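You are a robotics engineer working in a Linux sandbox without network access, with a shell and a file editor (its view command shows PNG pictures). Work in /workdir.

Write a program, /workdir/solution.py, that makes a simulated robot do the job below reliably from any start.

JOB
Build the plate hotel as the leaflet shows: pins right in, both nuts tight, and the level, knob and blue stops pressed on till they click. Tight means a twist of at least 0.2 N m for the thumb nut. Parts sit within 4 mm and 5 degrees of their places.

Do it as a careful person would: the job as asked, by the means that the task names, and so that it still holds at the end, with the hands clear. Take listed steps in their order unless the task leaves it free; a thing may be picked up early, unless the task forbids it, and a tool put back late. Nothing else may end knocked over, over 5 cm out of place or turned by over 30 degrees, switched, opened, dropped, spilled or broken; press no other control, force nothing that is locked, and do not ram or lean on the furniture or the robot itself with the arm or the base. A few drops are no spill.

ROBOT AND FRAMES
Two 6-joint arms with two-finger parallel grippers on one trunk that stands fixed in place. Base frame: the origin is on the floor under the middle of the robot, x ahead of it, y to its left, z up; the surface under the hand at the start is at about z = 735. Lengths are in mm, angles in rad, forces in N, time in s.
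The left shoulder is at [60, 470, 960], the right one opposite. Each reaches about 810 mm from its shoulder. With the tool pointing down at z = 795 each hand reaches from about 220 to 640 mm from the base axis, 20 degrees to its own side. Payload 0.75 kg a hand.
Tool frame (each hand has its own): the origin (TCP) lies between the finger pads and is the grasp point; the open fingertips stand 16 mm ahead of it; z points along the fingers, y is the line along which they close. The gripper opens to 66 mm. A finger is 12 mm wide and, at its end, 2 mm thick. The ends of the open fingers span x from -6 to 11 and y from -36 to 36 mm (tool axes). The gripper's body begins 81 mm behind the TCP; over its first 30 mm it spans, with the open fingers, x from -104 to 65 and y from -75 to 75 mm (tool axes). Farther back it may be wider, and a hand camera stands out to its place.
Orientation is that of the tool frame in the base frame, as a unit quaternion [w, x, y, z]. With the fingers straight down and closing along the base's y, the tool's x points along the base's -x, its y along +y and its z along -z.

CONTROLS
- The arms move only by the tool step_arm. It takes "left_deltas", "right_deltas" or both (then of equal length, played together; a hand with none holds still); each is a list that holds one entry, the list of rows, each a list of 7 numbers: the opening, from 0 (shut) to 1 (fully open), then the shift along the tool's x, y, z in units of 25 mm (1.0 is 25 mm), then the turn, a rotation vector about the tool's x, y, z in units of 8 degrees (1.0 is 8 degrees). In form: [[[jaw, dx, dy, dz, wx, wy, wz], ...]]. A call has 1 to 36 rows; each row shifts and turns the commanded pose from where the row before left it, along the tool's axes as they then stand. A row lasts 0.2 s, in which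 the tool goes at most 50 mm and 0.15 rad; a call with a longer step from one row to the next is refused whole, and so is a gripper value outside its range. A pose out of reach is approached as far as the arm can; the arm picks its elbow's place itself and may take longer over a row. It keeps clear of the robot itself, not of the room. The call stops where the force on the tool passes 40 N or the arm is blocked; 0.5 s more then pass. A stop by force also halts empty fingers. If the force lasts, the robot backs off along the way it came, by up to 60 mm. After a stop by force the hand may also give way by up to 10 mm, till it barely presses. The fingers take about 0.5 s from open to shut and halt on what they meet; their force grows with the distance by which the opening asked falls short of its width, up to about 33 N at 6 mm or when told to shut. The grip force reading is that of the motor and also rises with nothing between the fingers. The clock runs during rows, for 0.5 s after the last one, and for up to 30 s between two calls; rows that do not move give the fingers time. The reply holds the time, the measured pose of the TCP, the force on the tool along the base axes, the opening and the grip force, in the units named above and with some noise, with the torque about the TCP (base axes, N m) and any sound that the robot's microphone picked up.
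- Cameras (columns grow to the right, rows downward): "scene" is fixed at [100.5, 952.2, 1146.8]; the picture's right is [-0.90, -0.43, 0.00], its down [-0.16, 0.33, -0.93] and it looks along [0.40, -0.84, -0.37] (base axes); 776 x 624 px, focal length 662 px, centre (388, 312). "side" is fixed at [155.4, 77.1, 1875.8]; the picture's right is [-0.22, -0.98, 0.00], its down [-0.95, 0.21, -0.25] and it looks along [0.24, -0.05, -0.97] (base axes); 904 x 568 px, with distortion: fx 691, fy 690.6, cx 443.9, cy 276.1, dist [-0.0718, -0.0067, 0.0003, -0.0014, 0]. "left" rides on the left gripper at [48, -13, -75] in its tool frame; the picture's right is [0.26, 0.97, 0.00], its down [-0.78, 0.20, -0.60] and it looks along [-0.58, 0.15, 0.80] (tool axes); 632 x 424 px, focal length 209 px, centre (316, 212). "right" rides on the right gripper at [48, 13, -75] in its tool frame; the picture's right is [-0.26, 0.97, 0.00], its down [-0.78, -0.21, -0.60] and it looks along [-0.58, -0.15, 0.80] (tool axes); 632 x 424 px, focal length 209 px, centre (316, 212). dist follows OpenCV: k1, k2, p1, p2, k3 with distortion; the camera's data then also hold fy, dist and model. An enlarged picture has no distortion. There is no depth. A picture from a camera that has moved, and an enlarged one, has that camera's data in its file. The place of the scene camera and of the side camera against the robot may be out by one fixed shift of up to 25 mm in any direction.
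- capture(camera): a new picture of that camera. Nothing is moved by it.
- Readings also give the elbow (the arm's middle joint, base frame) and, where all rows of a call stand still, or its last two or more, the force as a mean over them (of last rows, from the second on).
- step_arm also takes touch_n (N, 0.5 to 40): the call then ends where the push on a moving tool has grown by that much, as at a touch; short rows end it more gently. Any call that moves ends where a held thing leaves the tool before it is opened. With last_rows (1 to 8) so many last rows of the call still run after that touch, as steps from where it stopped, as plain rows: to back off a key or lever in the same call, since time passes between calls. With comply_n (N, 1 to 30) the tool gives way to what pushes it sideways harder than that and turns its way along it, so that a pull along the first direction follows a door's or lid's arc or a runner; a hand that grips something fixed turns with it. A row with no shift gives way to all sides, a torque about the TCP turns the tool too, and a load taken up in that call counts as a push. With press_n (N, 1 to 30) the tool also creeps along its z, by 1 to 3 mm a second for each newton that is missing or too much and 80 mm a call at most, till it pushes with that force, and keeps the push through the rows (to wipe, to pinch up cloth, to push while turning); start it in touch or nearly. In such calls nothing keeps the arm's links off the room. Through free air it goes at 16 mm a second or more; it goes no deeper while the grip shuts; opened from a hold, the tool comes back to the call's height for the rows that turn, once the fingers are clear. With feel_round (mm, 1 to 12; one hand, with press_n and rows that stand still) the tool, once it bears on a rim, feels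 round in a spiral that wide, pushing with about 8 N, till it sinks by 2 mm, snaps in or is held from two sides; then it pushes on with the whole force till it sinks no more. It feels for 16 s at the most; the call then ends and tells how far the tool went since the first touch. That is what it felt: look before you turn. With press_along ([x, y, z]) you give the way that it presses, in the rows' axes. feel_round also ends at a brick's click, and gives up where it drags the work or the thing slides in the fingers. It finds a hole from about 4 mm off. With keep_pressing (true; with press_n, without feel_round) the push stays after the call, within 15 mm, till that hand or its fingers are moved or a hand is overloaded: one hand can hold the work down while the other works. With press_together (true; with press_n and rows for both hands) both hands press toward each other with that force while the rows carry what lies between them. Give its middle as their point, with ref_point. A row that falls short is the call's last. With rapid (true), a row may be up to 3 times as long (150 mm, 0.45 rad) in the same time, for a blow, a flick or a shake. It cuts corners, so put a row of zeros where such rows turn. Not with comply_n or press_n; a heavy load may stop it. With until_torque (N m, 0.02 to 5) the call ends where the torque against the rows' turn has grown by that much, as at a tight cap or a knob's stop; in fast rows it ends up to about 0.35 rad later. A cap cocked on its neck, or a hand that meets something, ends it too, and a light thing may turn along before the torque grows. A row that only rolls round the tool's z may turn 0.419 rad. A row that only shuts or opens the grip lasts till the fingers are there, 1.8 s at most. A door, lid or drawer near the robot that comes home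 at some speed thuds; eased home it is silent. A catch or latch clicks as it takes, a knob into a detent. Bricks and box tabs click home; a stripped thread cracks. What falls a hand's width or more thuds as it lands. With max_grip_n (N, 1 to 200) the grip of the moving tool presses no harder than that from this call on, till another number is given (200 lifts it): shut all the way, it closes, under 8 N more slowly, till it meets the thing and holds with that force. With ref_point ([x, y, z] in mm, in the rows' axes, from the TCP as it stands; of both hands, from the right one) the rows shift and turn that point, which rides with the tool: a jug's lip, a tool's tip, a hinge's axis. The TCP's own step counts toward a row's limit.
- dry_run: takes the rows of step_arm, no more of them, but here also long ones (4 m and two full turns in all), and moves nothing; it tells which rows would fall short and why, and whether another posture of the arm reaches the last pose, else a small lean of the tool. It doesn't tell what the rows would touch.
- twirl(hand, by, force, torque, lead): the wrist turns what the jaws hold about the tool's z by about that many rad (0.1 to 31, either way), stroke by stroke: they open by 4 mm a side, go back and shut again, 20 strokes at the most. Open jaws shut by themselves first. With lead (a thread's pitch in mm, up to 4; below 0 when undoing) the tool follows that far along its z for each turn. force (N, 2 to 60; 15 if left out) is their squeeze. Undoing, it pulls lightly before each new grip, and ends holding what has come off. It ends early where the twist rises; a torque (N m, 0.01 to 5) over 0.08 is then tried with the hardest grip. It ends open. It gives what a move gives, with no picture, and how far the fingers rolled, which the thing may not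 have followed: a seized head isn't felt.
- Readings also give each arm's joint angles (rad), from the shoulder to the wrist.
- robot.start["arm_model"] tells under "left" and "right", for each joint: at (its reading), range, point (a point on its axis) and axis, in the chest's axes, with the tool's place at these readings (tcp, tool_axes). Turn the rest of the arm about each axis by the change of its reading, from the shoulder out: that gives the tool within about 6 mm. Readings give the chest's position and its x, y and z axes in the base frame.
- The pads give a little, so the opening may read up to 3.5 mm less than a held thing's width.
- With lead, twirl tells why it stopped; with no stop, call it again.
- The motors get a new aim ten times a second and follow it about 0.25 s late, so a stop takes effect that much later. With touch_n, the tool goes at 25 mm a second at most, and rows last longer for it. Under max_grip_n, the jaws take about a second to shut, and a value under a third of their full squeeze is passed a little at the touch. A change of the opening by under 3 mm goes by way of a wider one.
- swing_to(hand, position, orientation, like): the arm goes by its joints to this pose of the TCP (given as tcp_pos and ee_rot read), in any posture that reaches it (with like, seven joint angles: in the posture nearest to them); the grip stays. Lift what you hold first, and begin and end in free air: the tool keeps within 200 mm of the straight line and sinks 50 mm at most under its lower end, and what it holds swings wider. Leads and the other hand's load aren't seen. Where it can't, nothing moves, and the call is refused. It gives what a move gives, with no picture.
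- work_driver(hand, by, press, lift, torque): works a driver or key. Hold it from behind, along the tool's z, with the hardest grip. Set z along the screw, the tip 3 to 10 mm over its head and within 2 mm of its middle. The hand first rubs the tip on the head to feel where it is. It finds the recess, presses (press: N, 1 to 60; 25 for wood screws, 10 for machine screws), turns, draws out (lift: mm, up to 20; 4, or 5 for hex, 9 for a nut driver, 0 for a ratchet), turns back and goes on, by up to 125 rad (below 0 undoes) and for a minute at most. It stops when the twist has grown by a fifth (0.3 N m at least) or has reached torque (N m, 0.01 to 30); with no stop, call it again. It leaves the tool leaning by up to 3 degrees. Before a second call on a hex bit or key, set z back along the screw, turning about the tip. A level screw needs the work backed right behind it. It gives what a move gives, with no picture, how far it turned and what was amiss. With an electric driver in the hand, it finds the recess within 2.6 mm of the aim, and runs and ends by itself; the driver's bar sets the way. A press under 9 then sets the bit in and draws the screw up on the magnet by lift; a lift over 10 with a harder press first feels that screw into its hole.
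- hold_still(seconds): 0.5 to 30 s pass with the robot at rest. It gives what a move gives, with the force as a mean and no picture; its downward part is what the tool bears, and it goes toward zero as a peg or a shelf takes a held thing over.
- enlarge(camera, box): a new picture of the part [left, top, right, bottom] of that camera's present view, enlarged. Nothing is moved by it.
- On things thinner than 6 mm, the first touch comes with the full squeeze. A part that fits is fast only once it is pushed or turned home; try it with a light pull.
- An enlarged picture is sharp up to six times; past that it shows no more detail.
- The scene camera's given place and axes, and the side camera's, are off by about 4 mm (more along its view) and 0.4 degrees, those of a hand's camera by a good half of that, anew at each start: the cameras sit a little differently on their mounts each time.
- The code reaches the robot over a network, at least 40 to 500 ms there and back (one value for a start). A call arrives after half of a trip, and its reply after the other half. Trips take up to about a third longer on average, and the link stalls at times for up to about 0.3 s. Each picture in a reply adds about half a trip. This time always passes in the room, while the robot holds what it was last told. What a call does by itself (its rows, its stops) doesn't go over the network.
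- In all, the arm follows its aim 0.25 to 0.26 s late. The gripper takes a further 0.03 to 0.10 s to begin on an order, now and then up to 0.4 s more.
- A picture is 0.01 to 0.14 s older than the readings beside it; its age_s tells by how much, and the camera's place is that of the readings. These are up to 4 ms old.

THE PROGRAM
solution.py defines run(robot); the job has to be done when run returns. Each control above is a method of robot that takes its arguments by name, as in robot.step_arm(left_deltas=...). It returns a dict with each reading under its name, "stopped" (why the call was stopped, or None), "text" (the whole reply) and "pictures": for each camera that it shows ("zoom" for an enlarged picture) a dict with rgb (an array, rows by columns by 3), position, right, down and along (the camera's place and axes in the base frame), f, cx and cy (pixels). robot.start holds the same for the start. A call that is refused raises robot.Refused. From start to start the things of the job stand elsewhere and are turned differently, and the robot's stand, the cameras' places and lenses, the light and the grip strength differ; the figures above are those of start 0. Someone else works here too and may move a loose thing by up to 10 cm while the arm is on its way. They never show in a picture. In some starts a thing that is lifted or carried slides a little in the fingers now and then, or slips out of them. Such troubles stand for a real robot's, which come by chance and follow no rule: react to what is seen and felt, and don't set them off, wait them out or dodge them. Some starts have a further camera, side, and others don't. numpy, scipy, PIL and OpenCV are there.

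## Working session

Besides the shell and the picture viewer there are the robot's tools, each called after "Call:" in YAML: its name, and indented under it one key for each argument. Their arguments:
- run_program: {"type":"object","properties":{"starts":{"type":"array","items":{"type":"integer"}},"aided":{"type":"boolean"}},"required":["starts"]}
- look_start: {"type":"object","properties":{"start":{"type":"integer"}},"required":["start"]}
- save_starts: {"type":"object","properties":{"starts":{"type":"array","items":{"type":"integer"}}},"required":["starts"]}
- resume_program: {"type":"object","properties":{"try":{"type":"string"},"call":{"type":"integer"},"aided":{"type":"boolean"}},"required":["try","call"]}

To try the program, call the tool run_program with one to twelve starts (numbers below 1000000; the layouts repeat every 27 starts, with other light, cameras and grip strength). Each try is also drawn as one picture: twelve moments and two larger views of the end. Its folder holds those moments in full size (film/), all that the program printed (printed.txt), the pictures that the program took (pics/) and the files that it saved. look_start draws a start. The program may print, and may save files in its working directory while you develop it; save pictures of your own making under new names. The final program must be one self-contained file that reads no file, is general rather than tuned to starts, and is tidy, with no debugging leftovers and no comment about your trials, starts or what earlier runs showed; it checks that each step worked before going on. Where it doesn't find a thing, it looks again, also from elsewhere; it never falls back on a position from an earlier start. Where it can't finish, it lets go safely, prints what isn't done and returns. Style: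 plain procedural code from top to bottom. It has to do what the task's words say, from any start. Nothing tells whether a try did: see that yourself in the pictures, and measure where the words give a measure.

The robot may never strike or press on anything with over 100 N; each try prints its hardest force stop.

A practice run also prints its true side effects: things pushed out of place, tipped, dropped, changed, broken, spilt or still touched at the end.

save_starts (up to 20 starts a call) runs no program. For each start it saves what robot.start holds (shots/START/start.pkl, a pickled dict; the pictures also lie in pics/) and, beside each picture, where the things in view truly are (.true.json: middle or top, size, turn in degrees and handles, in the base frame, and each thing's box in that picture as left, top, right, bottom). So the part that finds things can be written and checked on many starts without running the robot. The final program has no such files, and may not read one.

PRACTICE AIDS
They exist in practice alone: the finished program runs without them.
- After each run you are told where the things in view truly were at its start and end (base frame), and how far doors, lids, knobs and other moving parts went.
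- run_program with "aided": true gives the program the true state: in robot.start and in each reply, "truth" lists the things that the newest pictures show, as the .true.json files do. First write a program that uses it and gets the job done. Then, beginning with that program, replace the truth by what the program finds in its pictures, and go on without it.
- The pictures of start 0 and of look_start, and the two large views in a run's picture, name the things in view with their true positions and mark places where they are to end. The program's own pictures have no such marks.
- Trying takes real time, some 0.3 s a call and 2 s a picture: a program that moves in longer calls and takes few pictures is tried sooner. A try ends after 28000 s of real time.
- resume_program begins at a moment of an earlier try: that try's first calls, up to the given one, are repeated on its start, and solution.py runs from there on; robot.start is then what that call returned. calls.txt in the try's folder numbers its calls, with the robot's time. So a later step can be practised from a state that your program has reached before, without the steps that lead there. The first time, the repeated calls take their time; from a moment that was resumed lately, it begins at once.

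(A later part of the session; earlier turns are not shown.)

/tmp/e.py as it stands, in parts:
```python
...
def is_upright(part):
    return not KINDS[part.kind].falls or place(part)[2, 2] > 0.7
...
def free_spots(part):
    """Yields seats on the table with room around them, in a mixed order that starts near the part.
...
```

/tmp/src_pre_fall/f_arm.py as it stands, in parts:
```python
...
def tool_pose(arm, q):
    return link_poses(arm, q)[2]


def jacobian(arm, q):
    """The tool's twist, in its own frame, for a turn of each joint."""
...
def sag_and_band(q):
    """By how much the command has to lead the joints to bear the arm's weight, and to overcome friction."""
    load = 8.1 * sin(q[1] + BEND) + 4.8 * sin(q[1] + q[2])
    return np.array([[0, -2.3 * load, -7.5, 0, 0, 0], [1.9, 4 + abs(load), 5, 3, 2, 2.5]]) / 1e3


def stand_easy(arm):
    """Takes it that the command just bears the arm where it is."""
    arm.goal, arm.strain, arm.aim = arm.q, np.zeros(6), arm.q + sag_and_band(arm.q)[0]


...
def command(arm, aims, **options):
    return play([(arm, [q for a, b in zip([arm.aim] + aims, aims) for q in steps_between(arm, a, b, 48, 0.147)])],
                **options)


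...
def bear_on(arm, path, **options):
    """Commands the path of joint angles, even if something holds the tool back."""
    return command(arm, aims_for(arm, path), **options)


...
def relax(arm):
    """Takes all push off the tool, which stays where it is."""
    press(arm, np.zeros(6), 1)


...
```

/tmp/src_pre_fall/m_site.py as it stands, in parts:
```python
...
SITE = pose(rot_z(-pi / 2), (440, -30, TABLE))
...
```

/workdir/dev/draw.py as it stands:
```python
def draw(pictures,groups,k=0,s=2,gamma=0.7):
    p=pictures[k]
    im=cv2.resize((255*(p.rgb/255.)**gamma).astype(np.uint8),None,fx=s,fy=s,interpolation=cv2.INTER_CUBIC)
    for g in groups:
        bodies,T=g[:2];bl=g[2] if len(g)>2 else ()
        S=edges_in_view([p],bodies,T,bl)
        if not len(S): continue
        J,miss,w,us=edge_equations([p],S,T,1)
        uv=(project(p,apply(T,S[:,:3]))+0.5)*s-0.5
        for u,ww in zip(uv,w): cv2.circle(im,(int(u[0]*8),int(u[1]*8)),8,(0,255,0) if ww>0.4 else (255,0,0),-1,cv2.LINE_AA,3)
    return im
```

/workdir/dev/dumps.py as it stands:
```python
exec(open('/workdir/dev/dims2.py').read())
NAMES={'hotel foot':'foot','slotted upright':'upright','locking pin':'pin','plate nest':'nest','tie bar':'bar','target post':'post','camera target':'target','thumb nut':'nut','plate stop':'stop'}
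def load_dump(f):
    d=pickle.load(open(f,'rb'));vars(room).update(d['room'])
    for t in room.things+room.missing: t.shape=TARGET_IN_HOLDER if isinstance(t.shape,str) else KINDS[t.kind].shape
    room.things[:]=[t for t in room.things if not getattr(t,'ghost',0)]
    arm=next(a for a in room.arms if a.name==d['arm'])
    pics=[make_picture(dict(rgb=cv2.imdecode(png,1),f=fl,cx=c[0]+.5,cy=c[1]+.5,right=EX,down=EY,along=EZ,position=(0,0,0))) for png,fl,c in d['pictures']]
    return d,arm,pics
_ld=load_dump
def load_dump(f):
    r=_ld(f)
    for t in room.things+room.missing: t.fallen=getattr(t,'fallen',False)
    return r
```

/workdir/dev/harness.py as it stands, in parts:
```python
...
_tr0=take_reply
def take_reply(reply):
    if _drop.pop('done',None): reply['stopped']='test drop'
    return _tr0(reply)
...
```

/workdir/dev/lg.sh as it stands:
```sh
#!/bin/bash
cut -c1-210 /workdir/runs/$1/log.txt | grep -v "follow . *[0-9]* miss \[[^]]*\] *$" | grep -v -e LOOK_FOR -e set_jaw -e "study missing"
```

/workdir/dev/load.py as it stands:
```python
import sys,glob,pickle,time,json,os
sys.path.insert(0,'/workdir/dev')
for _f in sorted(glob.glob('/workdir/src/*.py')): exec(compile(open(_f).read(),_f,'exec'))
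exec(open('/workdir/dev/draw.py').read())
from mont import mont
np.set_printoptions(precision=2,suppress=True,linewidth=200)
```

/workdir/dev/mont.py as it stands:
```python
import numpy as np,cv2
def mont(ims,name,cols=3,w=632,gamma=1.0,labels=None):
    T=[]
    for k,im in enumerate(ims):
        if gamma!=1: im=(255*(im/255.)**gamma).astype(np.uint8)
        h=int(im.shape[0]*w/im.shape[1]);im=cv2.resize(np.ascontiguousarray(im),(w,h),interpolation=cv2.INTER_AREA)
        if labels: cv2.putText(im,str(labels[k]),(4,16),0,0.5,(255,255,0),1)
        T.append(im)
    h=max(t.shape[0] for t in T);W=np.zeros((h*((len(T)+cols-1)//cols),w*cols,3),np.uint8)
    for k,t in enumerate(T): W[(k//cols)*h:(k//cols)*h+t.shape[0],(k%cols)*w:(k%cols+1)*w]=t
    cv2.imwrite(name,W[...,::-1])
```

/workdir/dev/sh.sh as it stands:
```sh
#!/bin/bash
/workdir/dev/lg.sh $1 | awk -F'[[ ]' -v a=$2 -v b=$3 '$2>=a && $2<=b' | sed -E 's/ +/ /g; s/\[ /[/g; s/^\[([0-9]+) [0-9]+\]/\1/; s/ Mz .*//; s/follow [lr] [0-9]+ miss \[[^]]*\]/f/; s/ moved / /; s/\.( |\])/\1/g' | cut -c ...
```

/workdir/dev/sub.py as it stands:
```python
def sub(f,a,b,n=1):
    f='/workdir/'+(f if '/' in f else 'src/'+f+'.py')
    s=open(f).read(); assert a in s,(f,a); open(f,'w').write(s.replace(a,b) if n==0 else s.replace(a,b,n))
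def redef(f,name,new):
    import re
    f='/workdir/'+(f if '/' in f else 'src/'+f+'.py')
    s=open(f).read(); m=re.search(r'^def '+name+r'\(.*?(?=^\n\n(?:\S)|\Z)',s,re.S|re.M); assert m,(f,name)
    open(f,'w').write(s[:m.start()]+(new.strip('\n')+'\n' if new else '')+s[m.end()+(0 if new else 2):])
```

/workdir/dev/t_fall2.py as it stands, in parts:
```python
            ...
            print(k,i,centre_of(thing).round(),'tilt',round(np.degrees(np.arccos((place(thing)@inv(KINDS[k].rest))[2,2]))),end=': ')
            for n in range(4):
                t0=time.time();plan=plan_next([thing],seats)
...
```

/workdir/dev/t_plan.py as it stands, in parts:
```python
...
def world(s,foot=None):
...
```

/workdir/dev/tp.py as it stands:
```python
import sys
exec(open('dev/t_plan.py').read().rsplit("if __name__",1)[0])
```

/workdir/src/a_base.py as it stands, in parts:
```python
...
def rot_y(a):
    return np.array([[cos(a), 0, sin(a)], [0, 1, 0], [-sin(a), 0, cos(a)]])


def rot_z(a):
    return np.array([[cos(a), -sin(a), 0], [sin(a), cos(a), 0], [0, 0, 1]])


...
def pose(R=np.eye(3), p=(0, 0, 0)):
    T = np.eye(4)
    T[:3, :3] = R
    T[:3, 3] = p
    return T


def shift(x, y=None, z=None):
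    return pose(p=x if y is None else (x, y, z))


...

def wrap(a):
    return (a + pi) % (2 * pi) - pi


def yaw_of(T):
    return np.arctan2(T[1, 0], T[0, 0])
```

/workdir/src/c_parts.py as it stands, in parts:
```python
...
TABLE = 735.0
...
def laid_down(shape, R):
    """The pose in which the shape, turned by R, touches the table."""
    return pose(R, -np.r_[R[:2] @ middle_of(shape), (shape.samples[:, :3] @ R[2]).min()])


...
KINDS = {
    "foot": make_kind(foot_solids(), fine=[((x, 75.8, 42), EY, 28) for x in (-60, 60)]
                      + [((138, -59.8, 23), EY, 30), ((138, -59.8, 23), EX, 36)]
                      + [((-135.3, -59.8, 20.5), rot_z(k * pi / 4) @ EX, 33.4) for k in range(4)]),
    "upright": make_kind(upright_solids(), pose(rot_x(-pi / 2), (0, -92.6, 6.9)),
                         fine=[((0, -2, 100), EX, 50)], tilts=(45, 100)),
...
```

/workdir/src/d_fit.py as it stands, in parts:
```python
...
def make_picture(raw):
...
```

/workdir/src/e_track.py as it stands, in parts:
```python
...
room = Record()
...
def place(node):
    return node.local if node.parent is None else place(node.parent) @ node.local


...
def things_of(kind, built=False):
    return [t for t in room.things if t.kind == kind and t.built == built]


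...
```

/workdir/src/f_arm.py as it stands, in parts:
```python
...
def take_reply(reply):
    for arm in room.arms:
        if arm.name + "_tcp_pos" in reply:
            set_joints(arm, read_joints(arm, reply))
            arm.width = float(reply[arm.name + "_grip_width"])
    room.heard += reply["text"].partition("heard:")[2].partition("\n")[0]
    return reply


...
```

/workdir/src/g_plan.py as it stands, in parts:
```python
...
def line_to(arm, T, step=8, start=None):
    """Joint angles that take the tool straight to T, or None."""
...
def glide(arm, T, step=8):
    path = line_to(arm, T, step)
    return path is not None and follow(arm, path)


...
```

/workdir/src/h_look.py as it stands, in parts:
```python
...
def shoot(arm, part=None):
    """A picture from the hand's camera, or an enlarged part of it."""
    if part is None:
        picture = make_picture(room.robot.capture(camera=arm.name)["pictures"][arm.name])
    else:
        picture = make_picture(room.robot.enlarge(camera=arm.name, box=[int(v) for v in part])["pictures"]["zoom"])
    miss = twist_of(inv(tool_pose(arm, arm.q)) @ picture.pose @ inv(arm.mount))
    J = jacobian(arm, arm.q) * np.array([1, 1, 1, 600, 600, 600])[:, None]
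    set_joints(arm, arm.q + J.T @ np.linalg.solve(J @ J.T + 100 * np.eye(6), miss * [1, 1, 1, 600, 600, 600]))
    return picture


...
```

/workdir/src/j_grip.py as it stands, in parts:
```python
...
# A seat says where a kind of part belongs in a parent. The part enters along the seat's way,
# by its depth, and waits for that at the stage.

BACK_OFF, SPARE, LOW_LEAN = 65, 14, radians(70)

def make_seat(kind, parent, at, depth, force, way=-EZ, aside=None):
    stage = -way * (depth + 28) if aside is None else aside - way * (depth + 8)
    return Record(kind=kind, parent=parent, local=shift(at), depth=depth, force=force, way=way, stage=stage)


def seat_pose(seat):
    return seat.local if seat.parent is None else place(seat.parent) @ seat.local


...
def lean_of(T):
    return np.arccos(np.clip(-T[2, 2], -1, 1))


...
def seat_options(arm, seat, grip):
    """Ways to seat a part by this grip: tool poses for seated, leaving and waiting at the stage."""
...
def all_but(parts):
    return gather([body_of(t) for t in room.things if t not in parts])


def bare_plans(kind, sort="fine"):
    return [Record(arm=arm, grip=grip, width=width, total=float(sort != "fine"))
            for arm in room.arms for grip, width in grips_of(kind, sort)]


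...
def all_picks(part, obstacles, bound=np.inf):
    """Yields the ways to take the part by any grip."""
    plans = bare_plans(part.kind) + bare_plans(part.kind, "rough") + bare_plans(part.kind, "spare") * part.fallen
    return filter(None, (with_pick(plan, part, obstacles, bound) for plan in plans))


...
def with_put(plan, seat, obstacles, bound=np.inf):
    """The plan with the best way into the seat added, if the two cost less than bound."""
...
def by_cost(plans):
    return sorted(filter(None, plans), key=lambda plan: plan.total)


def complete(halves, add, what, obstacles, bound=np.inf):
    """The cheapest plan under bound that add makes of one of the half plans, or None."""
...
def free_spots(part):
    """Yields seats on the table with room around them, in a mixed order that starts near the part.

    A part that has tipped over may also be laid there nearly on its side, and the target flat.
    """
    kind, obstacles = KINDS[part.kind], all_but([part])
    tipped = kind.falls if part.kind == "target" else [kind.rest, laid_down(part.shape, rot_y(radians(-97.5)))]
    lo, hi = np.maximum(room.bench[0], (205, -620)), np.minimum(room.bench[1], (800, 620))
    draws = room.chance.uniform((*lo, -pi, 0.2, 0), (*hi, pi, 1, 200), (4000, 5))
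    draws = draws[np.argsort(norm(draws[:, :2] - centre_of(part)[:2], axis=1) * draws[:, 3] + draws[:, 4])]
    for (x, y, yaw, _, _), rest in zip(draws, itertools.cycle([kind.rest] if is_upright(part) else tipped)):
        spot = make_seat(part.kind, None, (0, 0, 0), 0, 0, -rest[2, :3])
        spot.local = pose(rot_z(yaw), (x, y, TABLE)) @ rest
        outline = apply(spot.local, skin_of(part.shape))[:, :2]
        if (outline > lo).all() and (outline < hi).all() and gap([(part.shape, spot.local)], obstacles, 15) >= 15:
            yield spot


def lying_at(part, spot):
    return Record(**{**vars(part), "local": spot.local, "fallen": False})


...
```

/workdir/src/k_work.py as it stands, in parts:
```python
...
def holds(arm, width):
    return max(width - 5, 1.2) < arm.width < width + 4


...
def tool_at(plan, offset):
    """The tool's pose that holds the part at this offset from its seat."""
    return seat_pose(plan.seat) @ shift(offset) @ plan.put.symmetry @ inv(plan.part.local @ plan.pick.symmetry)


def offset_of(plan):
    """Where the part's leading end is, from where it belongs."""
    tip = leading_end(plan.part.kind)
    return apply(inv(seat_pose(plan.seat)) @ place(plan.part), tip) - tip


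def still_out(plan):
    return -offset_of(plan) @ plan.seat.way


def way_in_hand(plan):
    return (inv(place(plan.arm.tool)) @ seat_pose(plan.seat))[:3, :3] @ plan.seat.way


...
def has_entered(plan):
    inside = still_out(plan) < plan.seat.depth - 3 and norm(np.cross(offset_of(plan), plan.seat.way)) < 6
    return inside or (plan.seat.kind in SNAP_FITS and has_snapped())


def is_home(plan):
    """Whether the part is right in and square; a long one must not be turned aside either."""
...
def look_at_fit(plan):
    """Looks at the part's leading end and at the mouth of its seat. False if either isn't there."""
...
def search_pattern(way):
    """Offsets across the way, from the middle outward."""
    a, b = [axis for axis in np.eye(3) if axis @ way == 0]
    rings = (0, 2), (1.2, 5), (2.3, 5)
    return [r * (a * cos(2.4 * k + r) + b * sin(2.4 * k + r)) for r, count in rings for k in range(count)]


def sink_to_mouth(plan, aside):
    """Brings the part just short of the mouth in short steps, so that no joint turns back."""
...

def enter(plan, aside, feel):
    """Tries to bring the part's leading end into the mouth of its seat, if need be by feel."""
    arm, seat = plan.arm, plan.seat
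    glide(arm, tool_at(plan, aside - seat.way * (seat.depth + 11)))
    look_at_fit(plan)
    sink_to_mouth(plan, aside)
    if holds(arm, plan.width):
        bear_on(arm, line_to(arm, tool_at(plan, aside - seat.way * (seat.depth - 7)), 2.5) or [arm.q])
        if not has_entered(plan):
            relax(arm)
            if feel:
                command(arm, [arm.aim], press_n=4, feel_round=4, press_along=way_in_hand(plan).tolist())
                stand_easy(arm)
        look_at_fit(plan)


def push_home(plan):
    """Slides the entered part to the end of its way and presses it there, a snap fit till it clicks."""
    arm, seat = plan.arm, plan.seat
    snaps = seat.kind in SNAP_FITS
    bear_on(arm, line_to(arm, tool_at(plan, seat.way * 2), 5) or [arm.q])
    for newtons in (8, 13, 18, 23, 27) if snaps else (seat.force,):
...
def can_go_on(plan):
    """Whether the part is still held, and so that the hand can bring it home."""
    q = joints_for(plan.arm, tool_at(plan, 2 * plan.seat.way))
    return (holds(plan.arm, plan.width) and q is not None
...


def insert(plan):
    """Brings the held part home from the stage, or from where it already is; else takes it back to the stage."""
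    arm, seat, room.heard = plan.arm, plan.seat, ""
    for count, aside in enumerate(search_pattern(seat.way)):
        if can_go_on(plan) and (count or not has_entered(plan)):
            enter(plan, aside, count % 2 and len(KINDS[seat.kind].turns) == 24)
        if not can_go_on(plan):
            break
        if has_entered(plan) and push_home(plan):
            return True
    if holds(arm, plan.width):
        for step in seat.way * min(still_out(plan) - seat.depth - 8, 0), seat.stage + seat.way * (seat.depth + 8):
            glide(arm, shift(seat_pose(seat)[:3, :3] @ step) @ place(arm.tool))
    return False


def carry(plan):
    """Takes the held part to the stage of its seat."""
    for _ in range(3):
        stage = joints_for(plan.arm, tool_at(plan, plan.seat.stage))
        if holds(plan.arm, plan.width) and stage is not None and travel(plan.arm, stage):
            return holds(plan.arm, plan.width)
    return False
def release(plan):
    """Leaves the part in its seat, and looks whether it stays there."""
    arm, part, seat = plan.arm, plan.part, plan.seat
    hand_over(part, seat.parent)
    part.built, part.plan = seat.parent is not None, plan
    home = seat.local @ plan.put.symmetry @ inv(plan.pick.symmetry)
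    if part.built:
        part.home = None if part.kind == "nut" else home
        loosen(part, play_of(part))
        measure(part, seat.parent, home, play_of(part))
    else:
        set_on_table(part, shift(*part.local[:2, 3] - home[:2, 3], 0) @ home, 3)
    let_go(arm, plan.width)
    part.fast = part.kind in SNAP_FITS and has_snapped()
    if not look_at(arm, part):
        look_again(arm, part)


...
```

```bash
cd /workdir && export OMP_NUM_THREADS=1 && cat > /tmp/t1.py <<'E'
exec(open("dev/tp.py").read())
import collections
world(5,SITE)
for k in ('nut','stop','level','knob'):
    part=things_of(k)[0]
    for t in list(room.things):
        if t is not part and t.kind not in('stand','foot'): room.things.remove(t) if t.kind!='zzz' else 0
    part.fallen=True;part.local=pose(np.eye(3),(450,260,TABLE))@KINDS[k].falls[1]
    ob=all_but([part]);picks=by_cost(all_picks(part,ob))
    print(k,len(picks),[(round(p.width),round(np.degrees(lean_of(p.pick.poses[0]))),round(p.total,1)) for p in picks[:8]])
    spots=list(itertools.islice(free_spots(part),60))
    cnt=collections.Counter()
    for s in spots:
        r=complete(picks,with_put,s,ob)
        n=sum(len(seat_options(p.arm,s,p.grip)) for p in picks)
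        cnt[(round(float(s.local[2,2]),1),bool(r),n>0)]+=1
    print(cnt)
    world(5,SITE)
E
python /tmp/t1.py
```

```text
nut 13 [(26, 0, np.float64(1.0)), (26, 0, np.float64(1.0)), (26, 8, np.float64(1.1)), (26, 8, np.float64(1.1)), (26, 15, np.float64(1.2)), (26, 15, np.float64(1.3)), (26, 23, np.float64(1.4)), (26, 23, np.float64(1.4))]
Counter({(1.0, False, False): 29, (-0.1, True, True): 24, (-0.1, False, True): 4, (-0.1, False, False): 3})
stop 13 [(18, 0, np.float64(1.0)), (18, 0, np.float64(1.0)), (18, 8, np.float64(1.1)), (18, 8, np.float64(1.1)), (18, 15, np.float64(1.2)), (18, 15, np.float64(1.3)), (18, 23, np.float64(1.4)), (18, 23, np.float64(1.4))]
Counter({(1.0, False, False): 30, (-0.1, True, True): 20, (-0.1, False, True): 7, (-0.1, False, False): 3})
level 13 [(26, 0, np.float64(1.0)), (26, 0, np.float64(1.0)), (26, 8, np.float64(1.1)), (26, 8, np.float64(1.1)), (26, 15, np.float64(1.2)), (26, 15, np.float64(1.3)), (26, 23, np.float64(1.4)), (26, 23, np.float64(1.4))]
Counter({(1.0, False, False): 29, (-0.1, True, True): 24, (-0.1, False, True): 4, (-0.1, False, False): 3})
knob 13 [(32, 0, np.float64(1.0)), (32, 0, np.float64(1.0)), (32, 8, np.float64(1.1)), (32, 8, np.float64(1.1)), (32, 15, np.float64(1.2)), (32, 15, np.float64(1.3)), (32, 23, np.float64(1.4)), (32, 23, np.float64(1.4))]
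Counter({(1.0, False, False): 29, (-0.1, True, True): 26, (-0.1, False, False): 3, (-0.1, False, True): 2})
```

```bash
cd /workdir && python dev/stat.py knob,stop,nut,level,pin,nest,bar,upright,post,target '031_*'; bash dev/sh.sh 031_start42 0 2000 | grep -n -A60 "PLAN knob" | head -120
```

```text
[(('bar', False), 1), (('bar', True), 6), (('knob', False), 2), (('knob', True), 5), (('level', False), 3), (('level', True), 2), (('nest', False), 5), (('nest', True), 18), (('nut', False), 3), (('nut', True), 11), (('pin', False), 3), (('pin', True), 13), (('post', True), 4), (('stop', False), 2), (('stop', True), 20), (('target', True), 3), (('upright', True), 16)]
start42   479 bar z935 r lean 30 az 86 top t2.0 pushes 3 True first -1.1 -0.2 20.7
start38   906 knob z944 l lean 45 az -42 low t0.6 pushes 3 True first 1.8 1.3 11.5
start42   786 knob z945 l lean 45 az -47 low t0.5 pushes 3 False first -1. -2. 10.4
start38  1309 level z748 l lean 37 az -102 top t1.5 pushes 4 True first 0.7 0.2 -1.2
start26  1224 level z748 l lean 45 az -106 low t1.9 pushes 22 False first 2.3 -0.1 2.7
start26   979 level z748 l lean 37 az -105 top t1.5 pushes 24 False first 0.3 -0.2 -0.1
start22   918 nest z799 r lean 30 az -1 top t0.7 pushes 3 True first -2. -0.2 21.5
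start36   651 nest z799 l lean 30 az -0 top t0.8 pushes 4 True first 0.1 0.2 16.5
start26   583 nest z800 r lean 29 az -1 top t0.7 pushes 5 True first -1.9 -1.1 19.6
start38  1104 nest z867 r lean 24 az 2 top t1.3 pushes 4 True first -0.7 0. 18.2
start26   808 nest z867 r lean 31 az -1 top t0.7 pushes 6 True first -1. -0. 18.4
start36   285 nut z951 r lean 22 az 30 low t0.9 pushes 3 True first -0.7 0.5 2.7
start36   426 nut z951 l lean 30 az -46 low t1.3 pushes 3 True first 0.3 2.1 7.2
start27   454 nut z951 r lean 22 az 45 low t0.9 pushes 4 True first -0.6 0.3 6.8
start26   185 pin z769 r lean 38 az -1 top t1.6 pushes 3 True first -5.2 -29.6 -2.
start36   131 pin z769 r lean 38 az -0 top t2.4 pushes 3 True first -4.5 -28.4 0.4
start48   130 pin z769 l lean 38 az 0 top t1.6 pushes 4 True first -0.3 -29. -4.8
start28   759 stop z827 r lean 1 az 6 low t1.0 pushes 3 True first -2.2 0.4 6.3
start26   908 stop z896 r lean 32 az 87 low t1.5 pushes 3 True first -2.3 0.2 6.7
451:786 PLAN knob@[581 400] left -> [517 -33 945] | pick lean 45 az 73 cam low c 0.5+0.0 | put lean 45 az -47 cam low c 0.0+0.0 | total 0.5 0.1s
452-789 see knob True [0.9 0.1 0.2] 3.8 n 100 0.96/70/0 0.96/71/0 0.95/69/0
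453-794 GRASP True
454-797 see knob True [-0 -0.1 1 ] 0.2 n 91 0.92/61/2 0.92/61/0 0.92/61/0
455-797 TAKE True
456-798 f off [-1.9 2.5 43 ] rot [-0.3 0.6 -0.4] w 30.1 F [0 -1 1]
457-798 CARRY True
458-800 see knob True [-0 0 -0] 0.1 n 91 0.90/61/0 0.88/60/0 0.88/59/0
459-800 see bar True [-0.8 0.8 -0.4] 0.3 n 113 0.94/111/3 0.94/111/1 0.93/111/0
460-801 f off [3 -0.3 20.2] rot [0.2 -0.4 0.5] w 30.1 F [0 -1 2]
461-803 see knob True [0 -0 -0] 0.1 n 91 0.92/63/0 0.93/63/0 0.93/63/0
462-803 see bar True [0 -0.2 -0 ] 0.2 n 135 0.98/140/1 0.96/140/1 0.96/139/0
463-804 f off [-0.4 -0.2 16.2] rot [0 -0.1 0.1] w 30.1 F [1 -0 2]
464-805 bear_on True w 30.1 off [-1 -2 10.4] rot [-0.2 0.4 -0.2] w 30.1 F [0 0 6]
465-806 relax None w 30.1 off [-0.2 -1.9 9.5] rot [-0.4 0.2 -0.3] w 30.1 F [-2 0 -1]
466-808 see knob True [-0.2 0.2 0.1] 3.5 n 85 0.85/50/4 0.94/61/1 0.94/61/0
467-808 see bar True [1 -0 -0] 0.1 n 118 0.97/130/1 0.99/133/1 0.98/132/0
468-809 f off [-0.5 0.7 21.4] rot [0.1 -0.5 -0.3] w 30.1 F [6 -6 -1]
469-811 see knob True [-0 0 0] 0.1 n 87 0.93/61/0 0.94/62/0 0.95/62/0
470-811 see bar True [-0.1 0.1 -0.2] 0.1 n 132 0.95/136/1 0.96/137/1 0.95/136/0
471-812 f off [0.4 -0.1 15.4] rot [-0.1 0.2 0.1] w 30.1 F [5 -5 -0]
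472-813 bear_on True w 30.1 off [-0.8 -1.5 12.6] rot [0 0.6 0.1] w 30.1 F [-3 2 4]
473-814 relax None w 30.1 off [-0.9 -1.6 13.1] rot [-0.1 0.5 0 ] w 30.1 F [-1 1 -1]
474-815 reply ['the left tool went since the first touch: [6.1, -4.9, -8.4]']
475-817 see knob False [0 -0 -0] 0.0 n 79 0.30/18/5 0.32/22/14 0.37/26/2
476-817 see bar True [1.3 -0.2 0.4] 0.1 n 120 0.92/121/13 0.93/124/3 0.94/124/0
477-818 f off [-2.6 1 6.2] rot [0.1 -1 -0.3] w 30.1 F [6 -8 -3]
478-820 see knob True [-0.3 0.3 0.5] 20.7 n 85 0.35/22/4 0.66/27/12 0.95/62/6
479-820 see bar True [-4.9 0.9 -0 ] 0.3 n 116 0.93/125/5 0.94/128/1 0.95/129/0
480-821 bear_on True w 30.1 off [0.6 0.6 7.9] rot [2 -21.8 -0.3] w 30.1 F [10 -11 -1]
481-823 see knob True [0.1 -0.1 -0 ] 0.4 n 83 0.92/54/0 0.95/53/0 0.95/53/0
482-823 see bar True [-0.1 -0.1 -0.1] 0.2 n 116 0.95/124/3 0.94/126/1 0.95/126/0
483-824 f off [2.4 2.1 15.8] rot [2.1 -22.4 0.1] w 30.2 F [3 -4 -2]
484-825 f off [3.2 2.4 34.5] rot [2.1 -22.5 0.1] w 30.2 F [0 -0 -4]
485-825 INSERT False
486-826 reply ['heard: thud']
487-836 LOOK_AGAIN False
488-846 LOOK_AGAIN False
489-846 GIVE_UP False
```

```bash
cd /workdir && cat > dev/seq.py <<'E'
import sys,re,glob
import numpy as np
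kinds=sys.argv[1].split(',')
for d in sys.argv[2:]:
  for f in sorted(glob.glob(f'/workdir/runs/{d}/log.txt')):
    out=None
    for l in open(f):
        m=re.search(r'\[(\d+).*PLAN (\w+)@.*?\] (\w+) -> \[(.*?)\].*put lean (\S+) az (\S+)',l)
        if m:
            out=[f'{f.split("/")[-2][9:]:>4s} {m[1]:>4s} {m[2]:5s}{m[3][0]} {m[5]:>2s}'] if m[2] in kinds and float(m[4].split()[2])>745 else None;n=0
        elif out:
            m=re.search(r'(follow|bear_on).*? off \[(.*?)\]',l)
            if m:
                v=[float(x) for x in m[2].split()];n+=1
                if n>1: out.append(('*' if m[1]=='bear_on' else '')+f'{v[0]:.1f},{v[1]:.1f},{v[2]:.0f}')
            if 'INSERT' in l: print(' '.join(out)[:200]);out=None
E
python dev/seq.py knob,stop,nut '031_*'
```

```text
  22  309 nut  r 22 2.1,0.5,14 0.9,0.1,11 -1.1,-0.7,9 0.2,-0.4,10 *0.0,1.1,-0 *-0.0,0.4,-0
  22  429 nut  l 37 0.5,-0.3,18 -1.2,-0.5,9 -1.7,-0.1,7 -0.4,-0.5,6 *1.7,2.6,3 *1.0,0.9,0
  22  584 knob l 45 -2.5,-0.0,19 -0.5,0.7,16 -0.3,0.2,16 *0.2,1.1,6 *0.5,0.6,2
  22  960 stop r  2 0.2,1.2,22 0.2,0.3,17 0.7,0.4,13 -0.4,-0.9,12 0.2,-0.1,13 *-0.1,0.7,3 *-0.7,0.3,-1
  22  991 stop l  1 2.2,-0.5,20 -0.5,-0.4,13 *0.5,-0.1,4 *0.6,0.2,1
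  26  277 nut  l 15 -2.9,1.3,17 0.8,-1.5,12 0.2,-0.3,8 *-0.5,0.2,1 *-0.4,0.2,1
  26  392 nut  r 30 -0.7,-0.4,18 0.2,0.1,11 -0.0,0.6,9 *-0.1,-0.2,-0 *0.0,-0.1,0
  26  519 knob l 30 -2.2,-0.8,18 0.7,-1.0,15 0.1,0.1,17 *-0.3,0.9,4 *0.7,1.1,2
  26  673 stop l  2 2.1,0.9,23 0.0,-0.4,17 0.2,1.1,13 0.2,-1.3,12 -0.5,0.4,12 *-0.4,0.3,3 *0.5,0.2,-0
  26  705 stop r  9 0.5,0.2,22 -0.0,1.5,16 -0.1,0.4,14 *0.3,-0.7,4 *-0.2,-0.1,-0
  26  876 stop l  2 0.3,-0.3,21 -0.9,-0.2,15 1.0,-0.0,14 0.6,-0.4,13 *-0.6,-0.4,2 *0.3,-0.1,-0
  26  908 stop r 32 -1.2,1.1,21 0.4,0.0,15 0.8,-0.1,13 -0.3,-0.5,13 *-2.3,0.2,7 0.3,0.7,20 -0.7,0.9,16 -0.2,-0.2,14 *-0.7,-0.8,6 *-0.9,-0.6,1
  27  454 nut  r 22 1.6,0.3,17 -0.3,0.0,10 *-0.6,0.3,7 1.2,-1.4,16 -0.7,0.3,11 -0.2,0.1,12 0.4,-0.0,10 *-1.3,3.6,7 1.1,1.6,11 0.2,1.0,12 -0.1,1.5,11 -0.4,1.3,11 1.0,0.9,7 *0.4,0.2,-0 *0.0,-0.4,-0
  27  598 nut  l 30 0.5,-0.3,14 0.6,0.5,13 -0.4,-0.7,8 1.1,-0.7,8 -0.7,0.7,8 *0.2,0.4,-1 *-0.0,0.2,-0
  27  742 knob l 45 3.8,-1.5,19 -0.5,0.7,16 0.8,-1.6,16 0.6,-0.5,16 *-0.1,-0.2,7 *-0.9,-1.2,2
  27  872 stop l  1 1.3,1.9,23 1.7,0.8,20 0.8,-1.5,15 -1.4,0.6,12 -0.1,-0.0,12 *1.0,0.5,5 *0.8,0.3,0
  27  905 stop r  8 2.5,1.2,21 1.2,-1.5,14 -1.2,0.0,14 -0.2,1.5,15 -0.5,-1.2,13 *0.2,0.0,4 *-0.5,0.1,-0
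  27 1002 stop l  2 -0.8,0.6,21 0.3,1.5,16 -0.5,-0.6,12 -0.5,-0.5,12 1.3,0.1,12 *-0.1,0.5,3 *-0.1,0.2,-0
  27 1035 stop r 31 -1.3,-0.5,21 0.1,1.0,16 0.0,0.5,14 *-0.1,-0.4,2 *-0.9,-0.0,-0
  28  349 nut  r 22 -0.7,-0.2,17 -0.1,-1.0,12 0.1,-0.5,7 *0.1,0.9,3 *-0.1,0.6,2
  28  484 nut  l 30 -0.9,0.3,17 0.1,0.5,13 1.0,-1.0,10 0.2,-0.5,9 *-0.4,0.6,-0 *-0.3,-0.1,-0
  28  600 knob l 29 0.7,0.4,21 1.5,-0.6,18 -0.4,1.8,12 1.3,-0.1,11 -0.5,0.1,11 *-0.8,-0.9,8 *-0.8,-0.7,5
  28  727 stop l  1 1.4,0.8,22 0.4,0.8,17 -1.3,-0.9,12 0.4,-0.9,10 0.1,-0.5,10 *0.5,0.1,5 *0.2,0.0,-0
  28  759 stop r  1 -0.9,0.8,21 -0.7,1.1,15 -0.5,-1.7,13 1.9,-0.6,13 0.0,1.2,13 *-2.2,0.4,6 -1.5,-0.5,21 0.1,-0.9,16 0.1,0.1,12 *-1.2,0.2,5 *-1.1,0.5,1
  28  885 stop l  2 -0.0,1.9,21 -0.2,0.0,15 -0.8,-0.4,13 -1.1,-0.9,12 0.7,0.0,13 *0.6,0.1,6 *1.1,-0.2,-0
  28  917 stop r 30 -0.0,-0.1,22 0.2,0.8,17 0.1,0.6,13 *-0.1,-0.4,4 *0.1,-0.4,-1
  36  285 nut  r 22 0.3,-0.1,15 0.1,1.1,8 1.5,0.7,8 0.1,-0.1,8 *-0.7,0.5,3 -0.3,-0.5,18 -0.3,-0.2,12 -0.7,0.2,12 -1.1,0.1,11 0.1,-0.9,8 0.7,-0.6,6 0.3,-0.4,4 *-0.2,0.9,-1 *-0.5,0.5,-0
  36  426 nut  l 30 -1.1,-1.8,13 0.5,0.0,11 -1.1,0.5,9 -0.7,0.7,8 -1.0,0.0,9 *0.3,2.1,7 1.6,1.4,16 0.1,-0.9,11 -0.2,0.1,9 *0.1,0.9,6 *-0.1,0.8,0
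  36  584 knob l 45 1.6,0.7,20 0.1,-2.1,18 0.6,0.1,15 *-0.2,0.4,6 *-0.6,-0.7,2
  36  723 stop r  2 -0.2,-0.6,21 0.6,-0.5,14 -0.7,-1.1,14 0.3,-1.5,11 -0.6,1.1,13 *-0.2,0.4,5 *-0.7,0.5,-0
  36  753 stop l  1 0.3,-0.1,21 -1.5,1.6,16 0.9,-0.4,13 -0.4,0.6,13 1.3,-0.0,13 *-0.3,0.0,4 *-0.2,-0.3,0
  36  867 stop l 23 0.8,2.1,21 0.5,0.7,17 -2.2,0.1,11 1.0,-0.9,11 0.1,0.0,11 *-0.2,0.3,3 *0.1,-0.3,1
  36  899 stop r 22 -0.4,0.3,22 0.9,0.0,15 -1.2,-0.3,13 1.6,-0.8,12 -0.1,-0.2,13 *-0.8,0.5,3 *-1.3,0.3,-0
  38  650 nut  r 23 -1.9,-0.5,18 0.5,0.9,13 0.6,-0.1,9 *-0.5,0.6,0 *-0.1,0.3,-0
  38  767 nut  l 30 -1.1,2.7,15 0.5,-0.5,11 -0.1,0.5,8 *-0.5,-1.0,2 *-0.5,-0.2,0
  38  906 knob l 45 -3.1,3.4,18 -0.2,-1.1,15 -1.4,0.8,14 1.1,-1.4,15 *1.8,1.3,12 0.2,-0.7,22 0.4,0.6,19 -0.7,-0.1,14 *0.8,0.5,11 *0.3,0.6,1
  38 1040 stop r  2 -0.2,-1.0,21 -1.4,0.4,16 -0.3,0.3,14 *0.4,-0.3,4 *0.1,0.0,-1
  38 1071 stop l  1 1.2,-0.2,22 -0.6,-0.0,16 0.1,-1.2,13 0.4,-0.4,13 *0.3,0.5,4 *0.6,0.0,1
  38 1215 stop l 15 0.9,-0.7,20 -0.1,0.4,16 -0.1,0.1,13 *0.4,-0.1,4 *0.5,-0.1,0
  38 1245 stop r 31 0.2,0.9,22 0.3,0.3,16 -0.9,-0.0,15 -0.6,0.1,13 *0.2,0.1,4 *0.0,-0.0,-0
  42  520 nut  r 23 1.1,0.4,14 1.2,0.5,11 -1.2,0.2,9 -0.6,-1.2,7 0.6,0.1,7 *0.3,0.4,1 *-0.1,-0.3,-0
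  42  637 nut  l 30 -1.3,-0.0,16 -1.3,0.1,10 -1.1,0.5,10 0.6,1.6,8 0.7,-0.6,8 *-0.1,-0.2,0 *-0.6,-0.2,-0
  42  786 knob l 45 3.0,-0.3,20 -0.4,-0.2,16 *-1.0,-2.0,10 -0.5,0.7,21 0.4,-0.1,15 *-0.8,-1.5,13 -2.6,1.0,6 *0.6,0.6,8 2.4,2.1,16 3.2,2.4,34
```

```bash
cd /workdir && cat > dev/mv.py <<'E'
exec(open('/workdir/dev/load.py').read())
def rows(d):
    out=[]
    with open(d+'/moves.pkl','rb') as f:
        while True:
            try: out.append(pickle.load(f))
            except EOFError: return out
R=[]
for n,d in enumerate(sorted(glob.glob('/workdir/runs/'+sys.argv[1]))):
    for name,(q0,lead),path,q1,strain,F,M,t,load in rows(d):
        arm=Record(side=-1 if name=='left' else 1)
        dist=norm(tool_pose(arm,q0)[:3,3]-tool_pose(arm,path[-1])[:3,3])
        if dist<9 and load and load[0] in('stop','knob','nut','level','post'):
            sag,band=sag_and_band(q0);s0=np.clip((lead-sag)/band,-1,1)
            J=jacobian(arm,q0);lever=norm(J[:3],axis=0)
            for j in range(6): R.append((n,arm.side,j,(path[-1][j]-q0[j])*1e3,s0[j],(q1[j]-path[-1][j])*1e3,band[j]*1e3,lever[j]/1e3,len(path)))
R=np.array(R)
if __name__=='__main__':
  for j in range(6):
    r=R[R[:,2]==j];sg=np.sign(r[:,3]);e=r[:,5]*sg;mv=np.abs(r[:,3])
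    print('joint',j,'band',r[:,6].mean().round(1),'lever',r[:,7].mean().round(2))
    for nm,m in(('still',mv<0.4),('cont',(mv>=0.4)&(sg*r[:,4]>0.5)),('rev',(mv>=0.4)&(sg*r[:,4]<-0.5))):
        s=f'   {nm:5s}'
        for lo,hi in((0,2),(2,5),(5,10),(10,99)):
            k=m&(mv>=lo)&(mv<hi)
            if k.sum()>2: s+=f' | {lo}-{hi}: n{k.sum():3d} {e[k].mean():5.2f}±{e[k].std():4.2f}'
        print(s)
E
python dev/mv.py '031_*'
```

```text
joint 0 band 1.9 lever 0.51
   still | 0-2: n 60 -0.06±0.96
   cont  | 0-2: n 73  0.05±1.17 | 2-5: n 13  0.92±1.63
   rev   | 0-2: n 65 -0.16±1.08 | 2-5: n 34 -0.22±2.10 | 5-10: n  3  0.07±1.15
joint 1 band 13.5 lever 0.52
   still | 0-2: n 26 -0.10±1.58
   cont  | 0-2: n 43  0.10±1.31 | 2-5: n 54  0.29±2.21 | 5-10: n 42  1.18±2.01 | 10-99: n 11  1.45±2.23
   rev   | 0-2: n 33  0.28±1.87 | 2-5: n 26  0.23±3.42 | 5-10: n  9 -2.46±2.37 | 10-99: n 20 -0.58±2.38
joint 2 band 5.0 lever 0.44
   still | 0-2: n 22  0.64±2.05
   cont  | 0-2: n 34  1.45±2.88 | 2-5: n 35  1.22±4.11 | 5-10: n 26  2.62±5.32 | 10-99: n 37  1.15±5.39
   rev   | 0-2: n 26  1.58±3.66 | 2-5: n 36  0.33±3.29 | 5-10: n 24 -1.05±3.63 | 10-99: n  8  4.45±5.50
joint 3 band 3.0 lever 0.16
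   still | 0-2: n 30  0.51±3.17
   cont  | 0-2: n 21  1.89±3.83 | 2-5: n 34  2.65±3.41 | 5-10: n 13  1.77±4.50 | 10-99: n 19  1.39±5.96
   rev   | 0-2: n 32  2.30±3.80 | 2-5: n 38  1.78±3.72 | 5-10: n 42  2.28±4.43 | 10-99: n 18  6.17±3.39
joint 4 band 2.0 lever 0.2
   still | 0-2: n 13 -0.61±3.84
   cont  | 0-2: n 23  0.74±3.30 | 2-5: n 47  1.05±3.89 | 5-10: n 32 -0.41±4.14 | 10-99: n 39  2.14±5.31
   rev   | 0-2: n 21  1.59±2.82 | 2-5: n 31  0.61±3.25 | 5-10: n 20 -0.05±3.75 | 10-99: n 16  0.75±5.85
joint 5 band 2.5 lever 0.0
   still | 0-2: n 16  1.95±3.92
   cont  | 0-2: n 32  2.15±3.23 | 2-5: n 27  2.16±4.32 | 5-10: n 26  2.61±5.27 | 10-99: n 15  2.20±6.51
   rev   | 0-2: n 19  0.40±5.19 | 2-5: n 50  1.49±4.87 | 5-10: n 39  2.87±4.15 | 10-99: n 25  5.43±4.23
```

```bash
cd /workdir && ls runs/031_start27 | head -20 | tr '\n' ' '; ls runs/031_start27/pics | head -5; sed -n 1,12p runs/031_start27/calls.txt | cut -c1-300; cat >> dev/mv.py <<'E'
if __name__=='__main__':
  # consecutive follows without pictures between vs with
  D=[]
  for d in sorted(glob.glob('/workdir/runs/'+sys.argv[1])):
    last={}
    for name,(q0,lead),path,q1,strain,F,M,t,load in rows(d):
        if name in last:
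            arm=Record(side=-1 if name=='left' else 1)
            dq=q0-last[name];dp=norm(tool_pose(arm,q0)[:3,3]-tool_pose(arm,last[name])[:3,3])
            if 0<np.abs(dq).max() and dp<0.6: D.append(np.r_[dq*1e3,dp])
        last[name]=q1
  D=np.array(D);print(len(D),D.std(0),D.mean(0));print(np.corrcoef(D[:,:6].T))
E
python dev/mv.py '031_*' | tail -8
```

```text
calls.txt ck_1002.pkl ck_103.pkl ck_1035.pkl ck_1067.pkl ck_1096.pkl ck_1128.pkl ck_1160.pkl ck_122.pkl ck_145.pkl ck_169.pkl ck_192.pkl ck_211.pkl ck_232.pkl ck_254.pkl ck_286.pkl ck_32.pkl ck_320.pkl ck_341.pkl ck_370.pkl 000_left.json
000_left.png
000_right.json
000_right.png
000_scene.json
1 3.7 s step_arm
2 5.7 s step_arm
3 6.0 s enlarge
4 6.4 s enlarge
5 14.6 s step_arm
6 14.9 s enlarge
7 15.3 s enlarge
8 22.1 s step_arm
9 22.4 s enlarge
10 22.8 s enlarge
11 29.3 s step_arm
12 29.6 s enlarge
   rev   | 0-2: n 19  0.40±5.19 | 2-5: n 50  1.49±4.87 | 5-10: n 39  2.87±4.15 | 10-99: n 25  5.43±4.23
1078 [0.75 1.29 2.27 2.05 2.07 2.22 0.13] [-0.08 -0.23  0.47  0.14 -0.31 -0.17  0.38]
[[ 1.    0.05 -0.05 -0.54 -0.03  0.51]
 [ 0.05  1.   -0.9  -0.12  0.72  0.1 ]
 [-0.05 -0.9   1.    0.05 -0.84 -0.04]
 [-0.54 -0.12  0.05  1.    0.04 -0.75]
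 [-0.03  0.72 -0.84  0.04  1.   -0.05]
 [ 0.51  0.1  -0.04 -0.75 -0.05  1.  ]]
```

```bash
cd /workdir && cat > /tmp/e1.py <<'E'
exec(open('/workdir/dev/sub.py').read())
sub('j_grip','''    tipped = kind.falls if part.kind == "target" else [kind.rest, laid_down(part.shape, rot_y(radians(-97.5)))]
''','''    rests = [(kind.rest, kind.rest)] * (is_upright(part) or part.kind != "target")
    if not is_upright(part):
        rests.append((kind.falls[0] if part.kind == "target" else laid_down(part.shape, rot_y(-TIPPED)), kind.falls[0]))
''')
sub('j_grip','''rest in zip(draws, itertools.cycle([kind.rest] if is_upright(part) else tipped)):
        spot = make_seat(part.kind, None, (0, 0, 0), 0, 0, -rest[2, :3])
        spot.local = pose(rot_z(yaw), (x, y, TABLE)) @ rest
''','''(laid, rest) in zip(draws, itertools.cycle(rests)):
        spot = make_seat(part.kind, None, (0, 0, 0), 0, 0, -laid[2, :3])
        spot.local, spot.home = [pose(rot_z(yaw), (x, y, TABLE)) @ T for T in (laid, rest)]
''')
sub('j_grip','"local": spot.local, "fallen": False','"local": spot.home, "fallen": False')
sub('j_grip','BACK_OFF, SPARE, LOW_LEAN = 65, 14, radians(70)','BACK_OFF, SPARE, LOW_LEAN, TIPPED = 65, 14, radians(70), radians(97.5)')
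sub('j_grip','local=shift(at), depth','local=shift(at), home=shift(at), depth')
sub('j_grip','''# by its depth, and waits for that at the stage.''','''# by its depth, and waits for that at the stage. Once it is let go, it comes to rest at its home.''')
sub('k_work','home = seat.local @ plan.put.symmetry','home = seat.home @ plan.put.symmetry')
redef('k_work','enter','''
def enter(plan, aside, feel):
    """Tries to bring the part's leading end into the mouth of its seat, if need be by feel.

    Returns by how much it drifted aside on the way.
    """
    arm, seat, drift = plan.arm, plan.seat, np.zeros(3)
    glide(arm, tool_at(plan, aside - seat.way * (seat.depth + 11)))
    look_at_fit(plan)
    sink_to_mouth(plan, aside)
    if holds(arm, plan.width):
        bear_on(arm, line_to(arm, tool_at(plan, aside - seat.way * (seat.depth - 6.5)), 2.5) or [arm.q])
        if not has_entered(plan):
            drift = np.cross(seat.way, np.cross(offset_of(plan) - aside, seat.way))
            relax(arm)
            if feel:
                command(arm, [arm.aim], press_n=3, feel_round=3, press_along=way_in_hand(plan).tolist())
                stand_easy(arm)
        look_at_fit(plan)
    return drift
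''')
redef('k_work','insert','''
def insert(plan):
    """Brings the held part home from the stage, or from where it already is; else takes it back to the stage.

    A snap fit that is in but has twice not clicked is left there, to be gripped anew.
    """
    arm, seat, room.heard = plan.arm, plan.seat, ""
    drift, pushes = np.zeros(3), 0
    for count, aside in enumerate(search_pattern(seat.way)):
        if can_go_on(plan) and (count or not has_entered(plan)):
            feel = count in (5, 9) and len(KINDS[seat.kind].turns) == 24
            drift = enter(plan, aside - 0.6 * np.clip(drift, -2, 2), feel)
        if not can_go_on(plan):
            break
        pushes += has_entered(plan)
        if has_entered(plan) and (push_home(plan) or (pushes > 1 and is_home(plan))):
            return True
    if holds(arm, plan.width):
        for step in seat.way * min(still_out(plan) - seat.depth - 8, 0), seat.stage + seat.way * (seat.depth + 8):
            glide(arm, shift(seat_pose(seat)[:3, :3] @ step) @ place(arm.tool))
    return False
''')
sub('k_work','rings = (0, 2), (1.2, 5), (2.3, 5)','rings = (0, 3), (1.2, 5), (2.3, 4)')
sub('f_arm','''def take_reply(reply):''','''def listen(reply):
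    room.heard += reply["text"].partition("heard:")[2].partition("\\n")[0]
    return reply


def take_reply(reply):''')
sub('f_arm','''            arm.width = float(reply[arm.name + "_grip_width"])
    room.heard += reply["text"].partition("heard:")[2].partition("\\n")[0]
    return reply''','''            arm.width = float(reply[arm.name + "_grip_width"])
    return listen(reply)''')
sub('h_look','''        picture = make_picture(room.robot.capture(camera=arm.name)["pictures"][arm.name])
    else:
        picture = make_picture(room.robot.enlarge(camera=arm.name, box=[int(v) for v in part])["pictures"]["zoom"])
''','''        raw = listen(room.robot.capture(camera=arm.name))["pictures"][arm.name]
    else:
        raw = listen(room.robot.enlarge(camera=arm.name, box=[int(v) for v in part]))["pictures"]["zoom"]
    picture = make_picture(raw)
''')
sub('a_base','''def wrap(a):
    return (a + pi) % (2 * pi) - pi


''','')
E
python /tmp/e1.py; grep -n "wrap(" src/*.py dev/t_*.py | head; export OMP_NUM_THREADS=1; (timeout 500 python dev/t_fall2.py nut 0 10 11 2>&1 | cut -c1-350)
```

```text
dev/t_find.py:23:            if norm(d)<30: out.append(f"{t.kind[:4]} {d[0]:.0f},{d[1]:.0f},{np.degrees(wrap(yaw_of(place(t))-radians(u['yaw'])))*(len(KINDS[t.kind].turns)<7):.0f}")
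nut 0 [624. 110. 744.] tilt 179: None 8s || 
nut 10 [615.  98. 743.] tilt 180: None 8s || 
nut 11 [615.  99. 743.] tilt 178: None 4s || 
```

```bash
cd /workdir && echo "def wrap(a): return (a + pi) % (2 * pi) - pi" >> dev/load.py && export OMP_NUM_THREADS=1 && cat > /tmp/t1.py <<'E'
import sys
sys.argv=['x','nut','0']
src=open('dev/t_fall2.py').read().replace("            for n in range(4):","            DEBUG(thing,seats)\n            for n in range(0):")
def DEBUG(part,seats):
    import collections
    ob=all_but([part]);picks=by_cost(all_picks(part,ob));print(len(picks),[(p.arm.name[0],round(np.degrees(np.copysign(lean_of(p.pick.poses[0]),p.pick.poses[0][2,0]))),round(float(p.total),1)) for p in picks])
    puts=by_cost(with_put(plan, seat, ob) for plan in bare_plans(part.kind) for seat in seats)
    print([(p.arm.name[0],round(np.degrees(np.copysign(lean_of(p.put.poses[0]),p.put.poses[0][2,0]))),round(float(p.total),1)) for p in puts])
    cnt=collections.Counter()
    for s in itertools.islice(free_spots(part),200):
        a=complete(picks,with_put,s,ob);b=complete(puts,with_pick,lying_at(part,s),ob)
        cnt[(round(float(s.local[2,2]),1),bool(a),bool(b))]+=1
    print(cnt)
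exec(src)
E
python /tmp/t1.py
```

```text
nut 0 [624. 110. 744.] tilt 179: 5 [('l', 37, 2.1), ('l', -29, 2.2), ('l', 29, 2.3), ('l', -37, 2.7), ('l', 22, 3.8)]
[('r', -23, 0.8), ('l', -38, 0.8), ('r', -38, 0.8), ('r', -30, 0.8), ('l', -45, 0.8), ('r', -45, 0.9), ('l', -30, 1.0), ('r', -45, 4.3), ('r', -38, 4.8)]
Counter({(-0.1, False, False): 91, (1.0, False, True): 57, (1.0, False, False): 44, (-0.1, True, False): 8})
```

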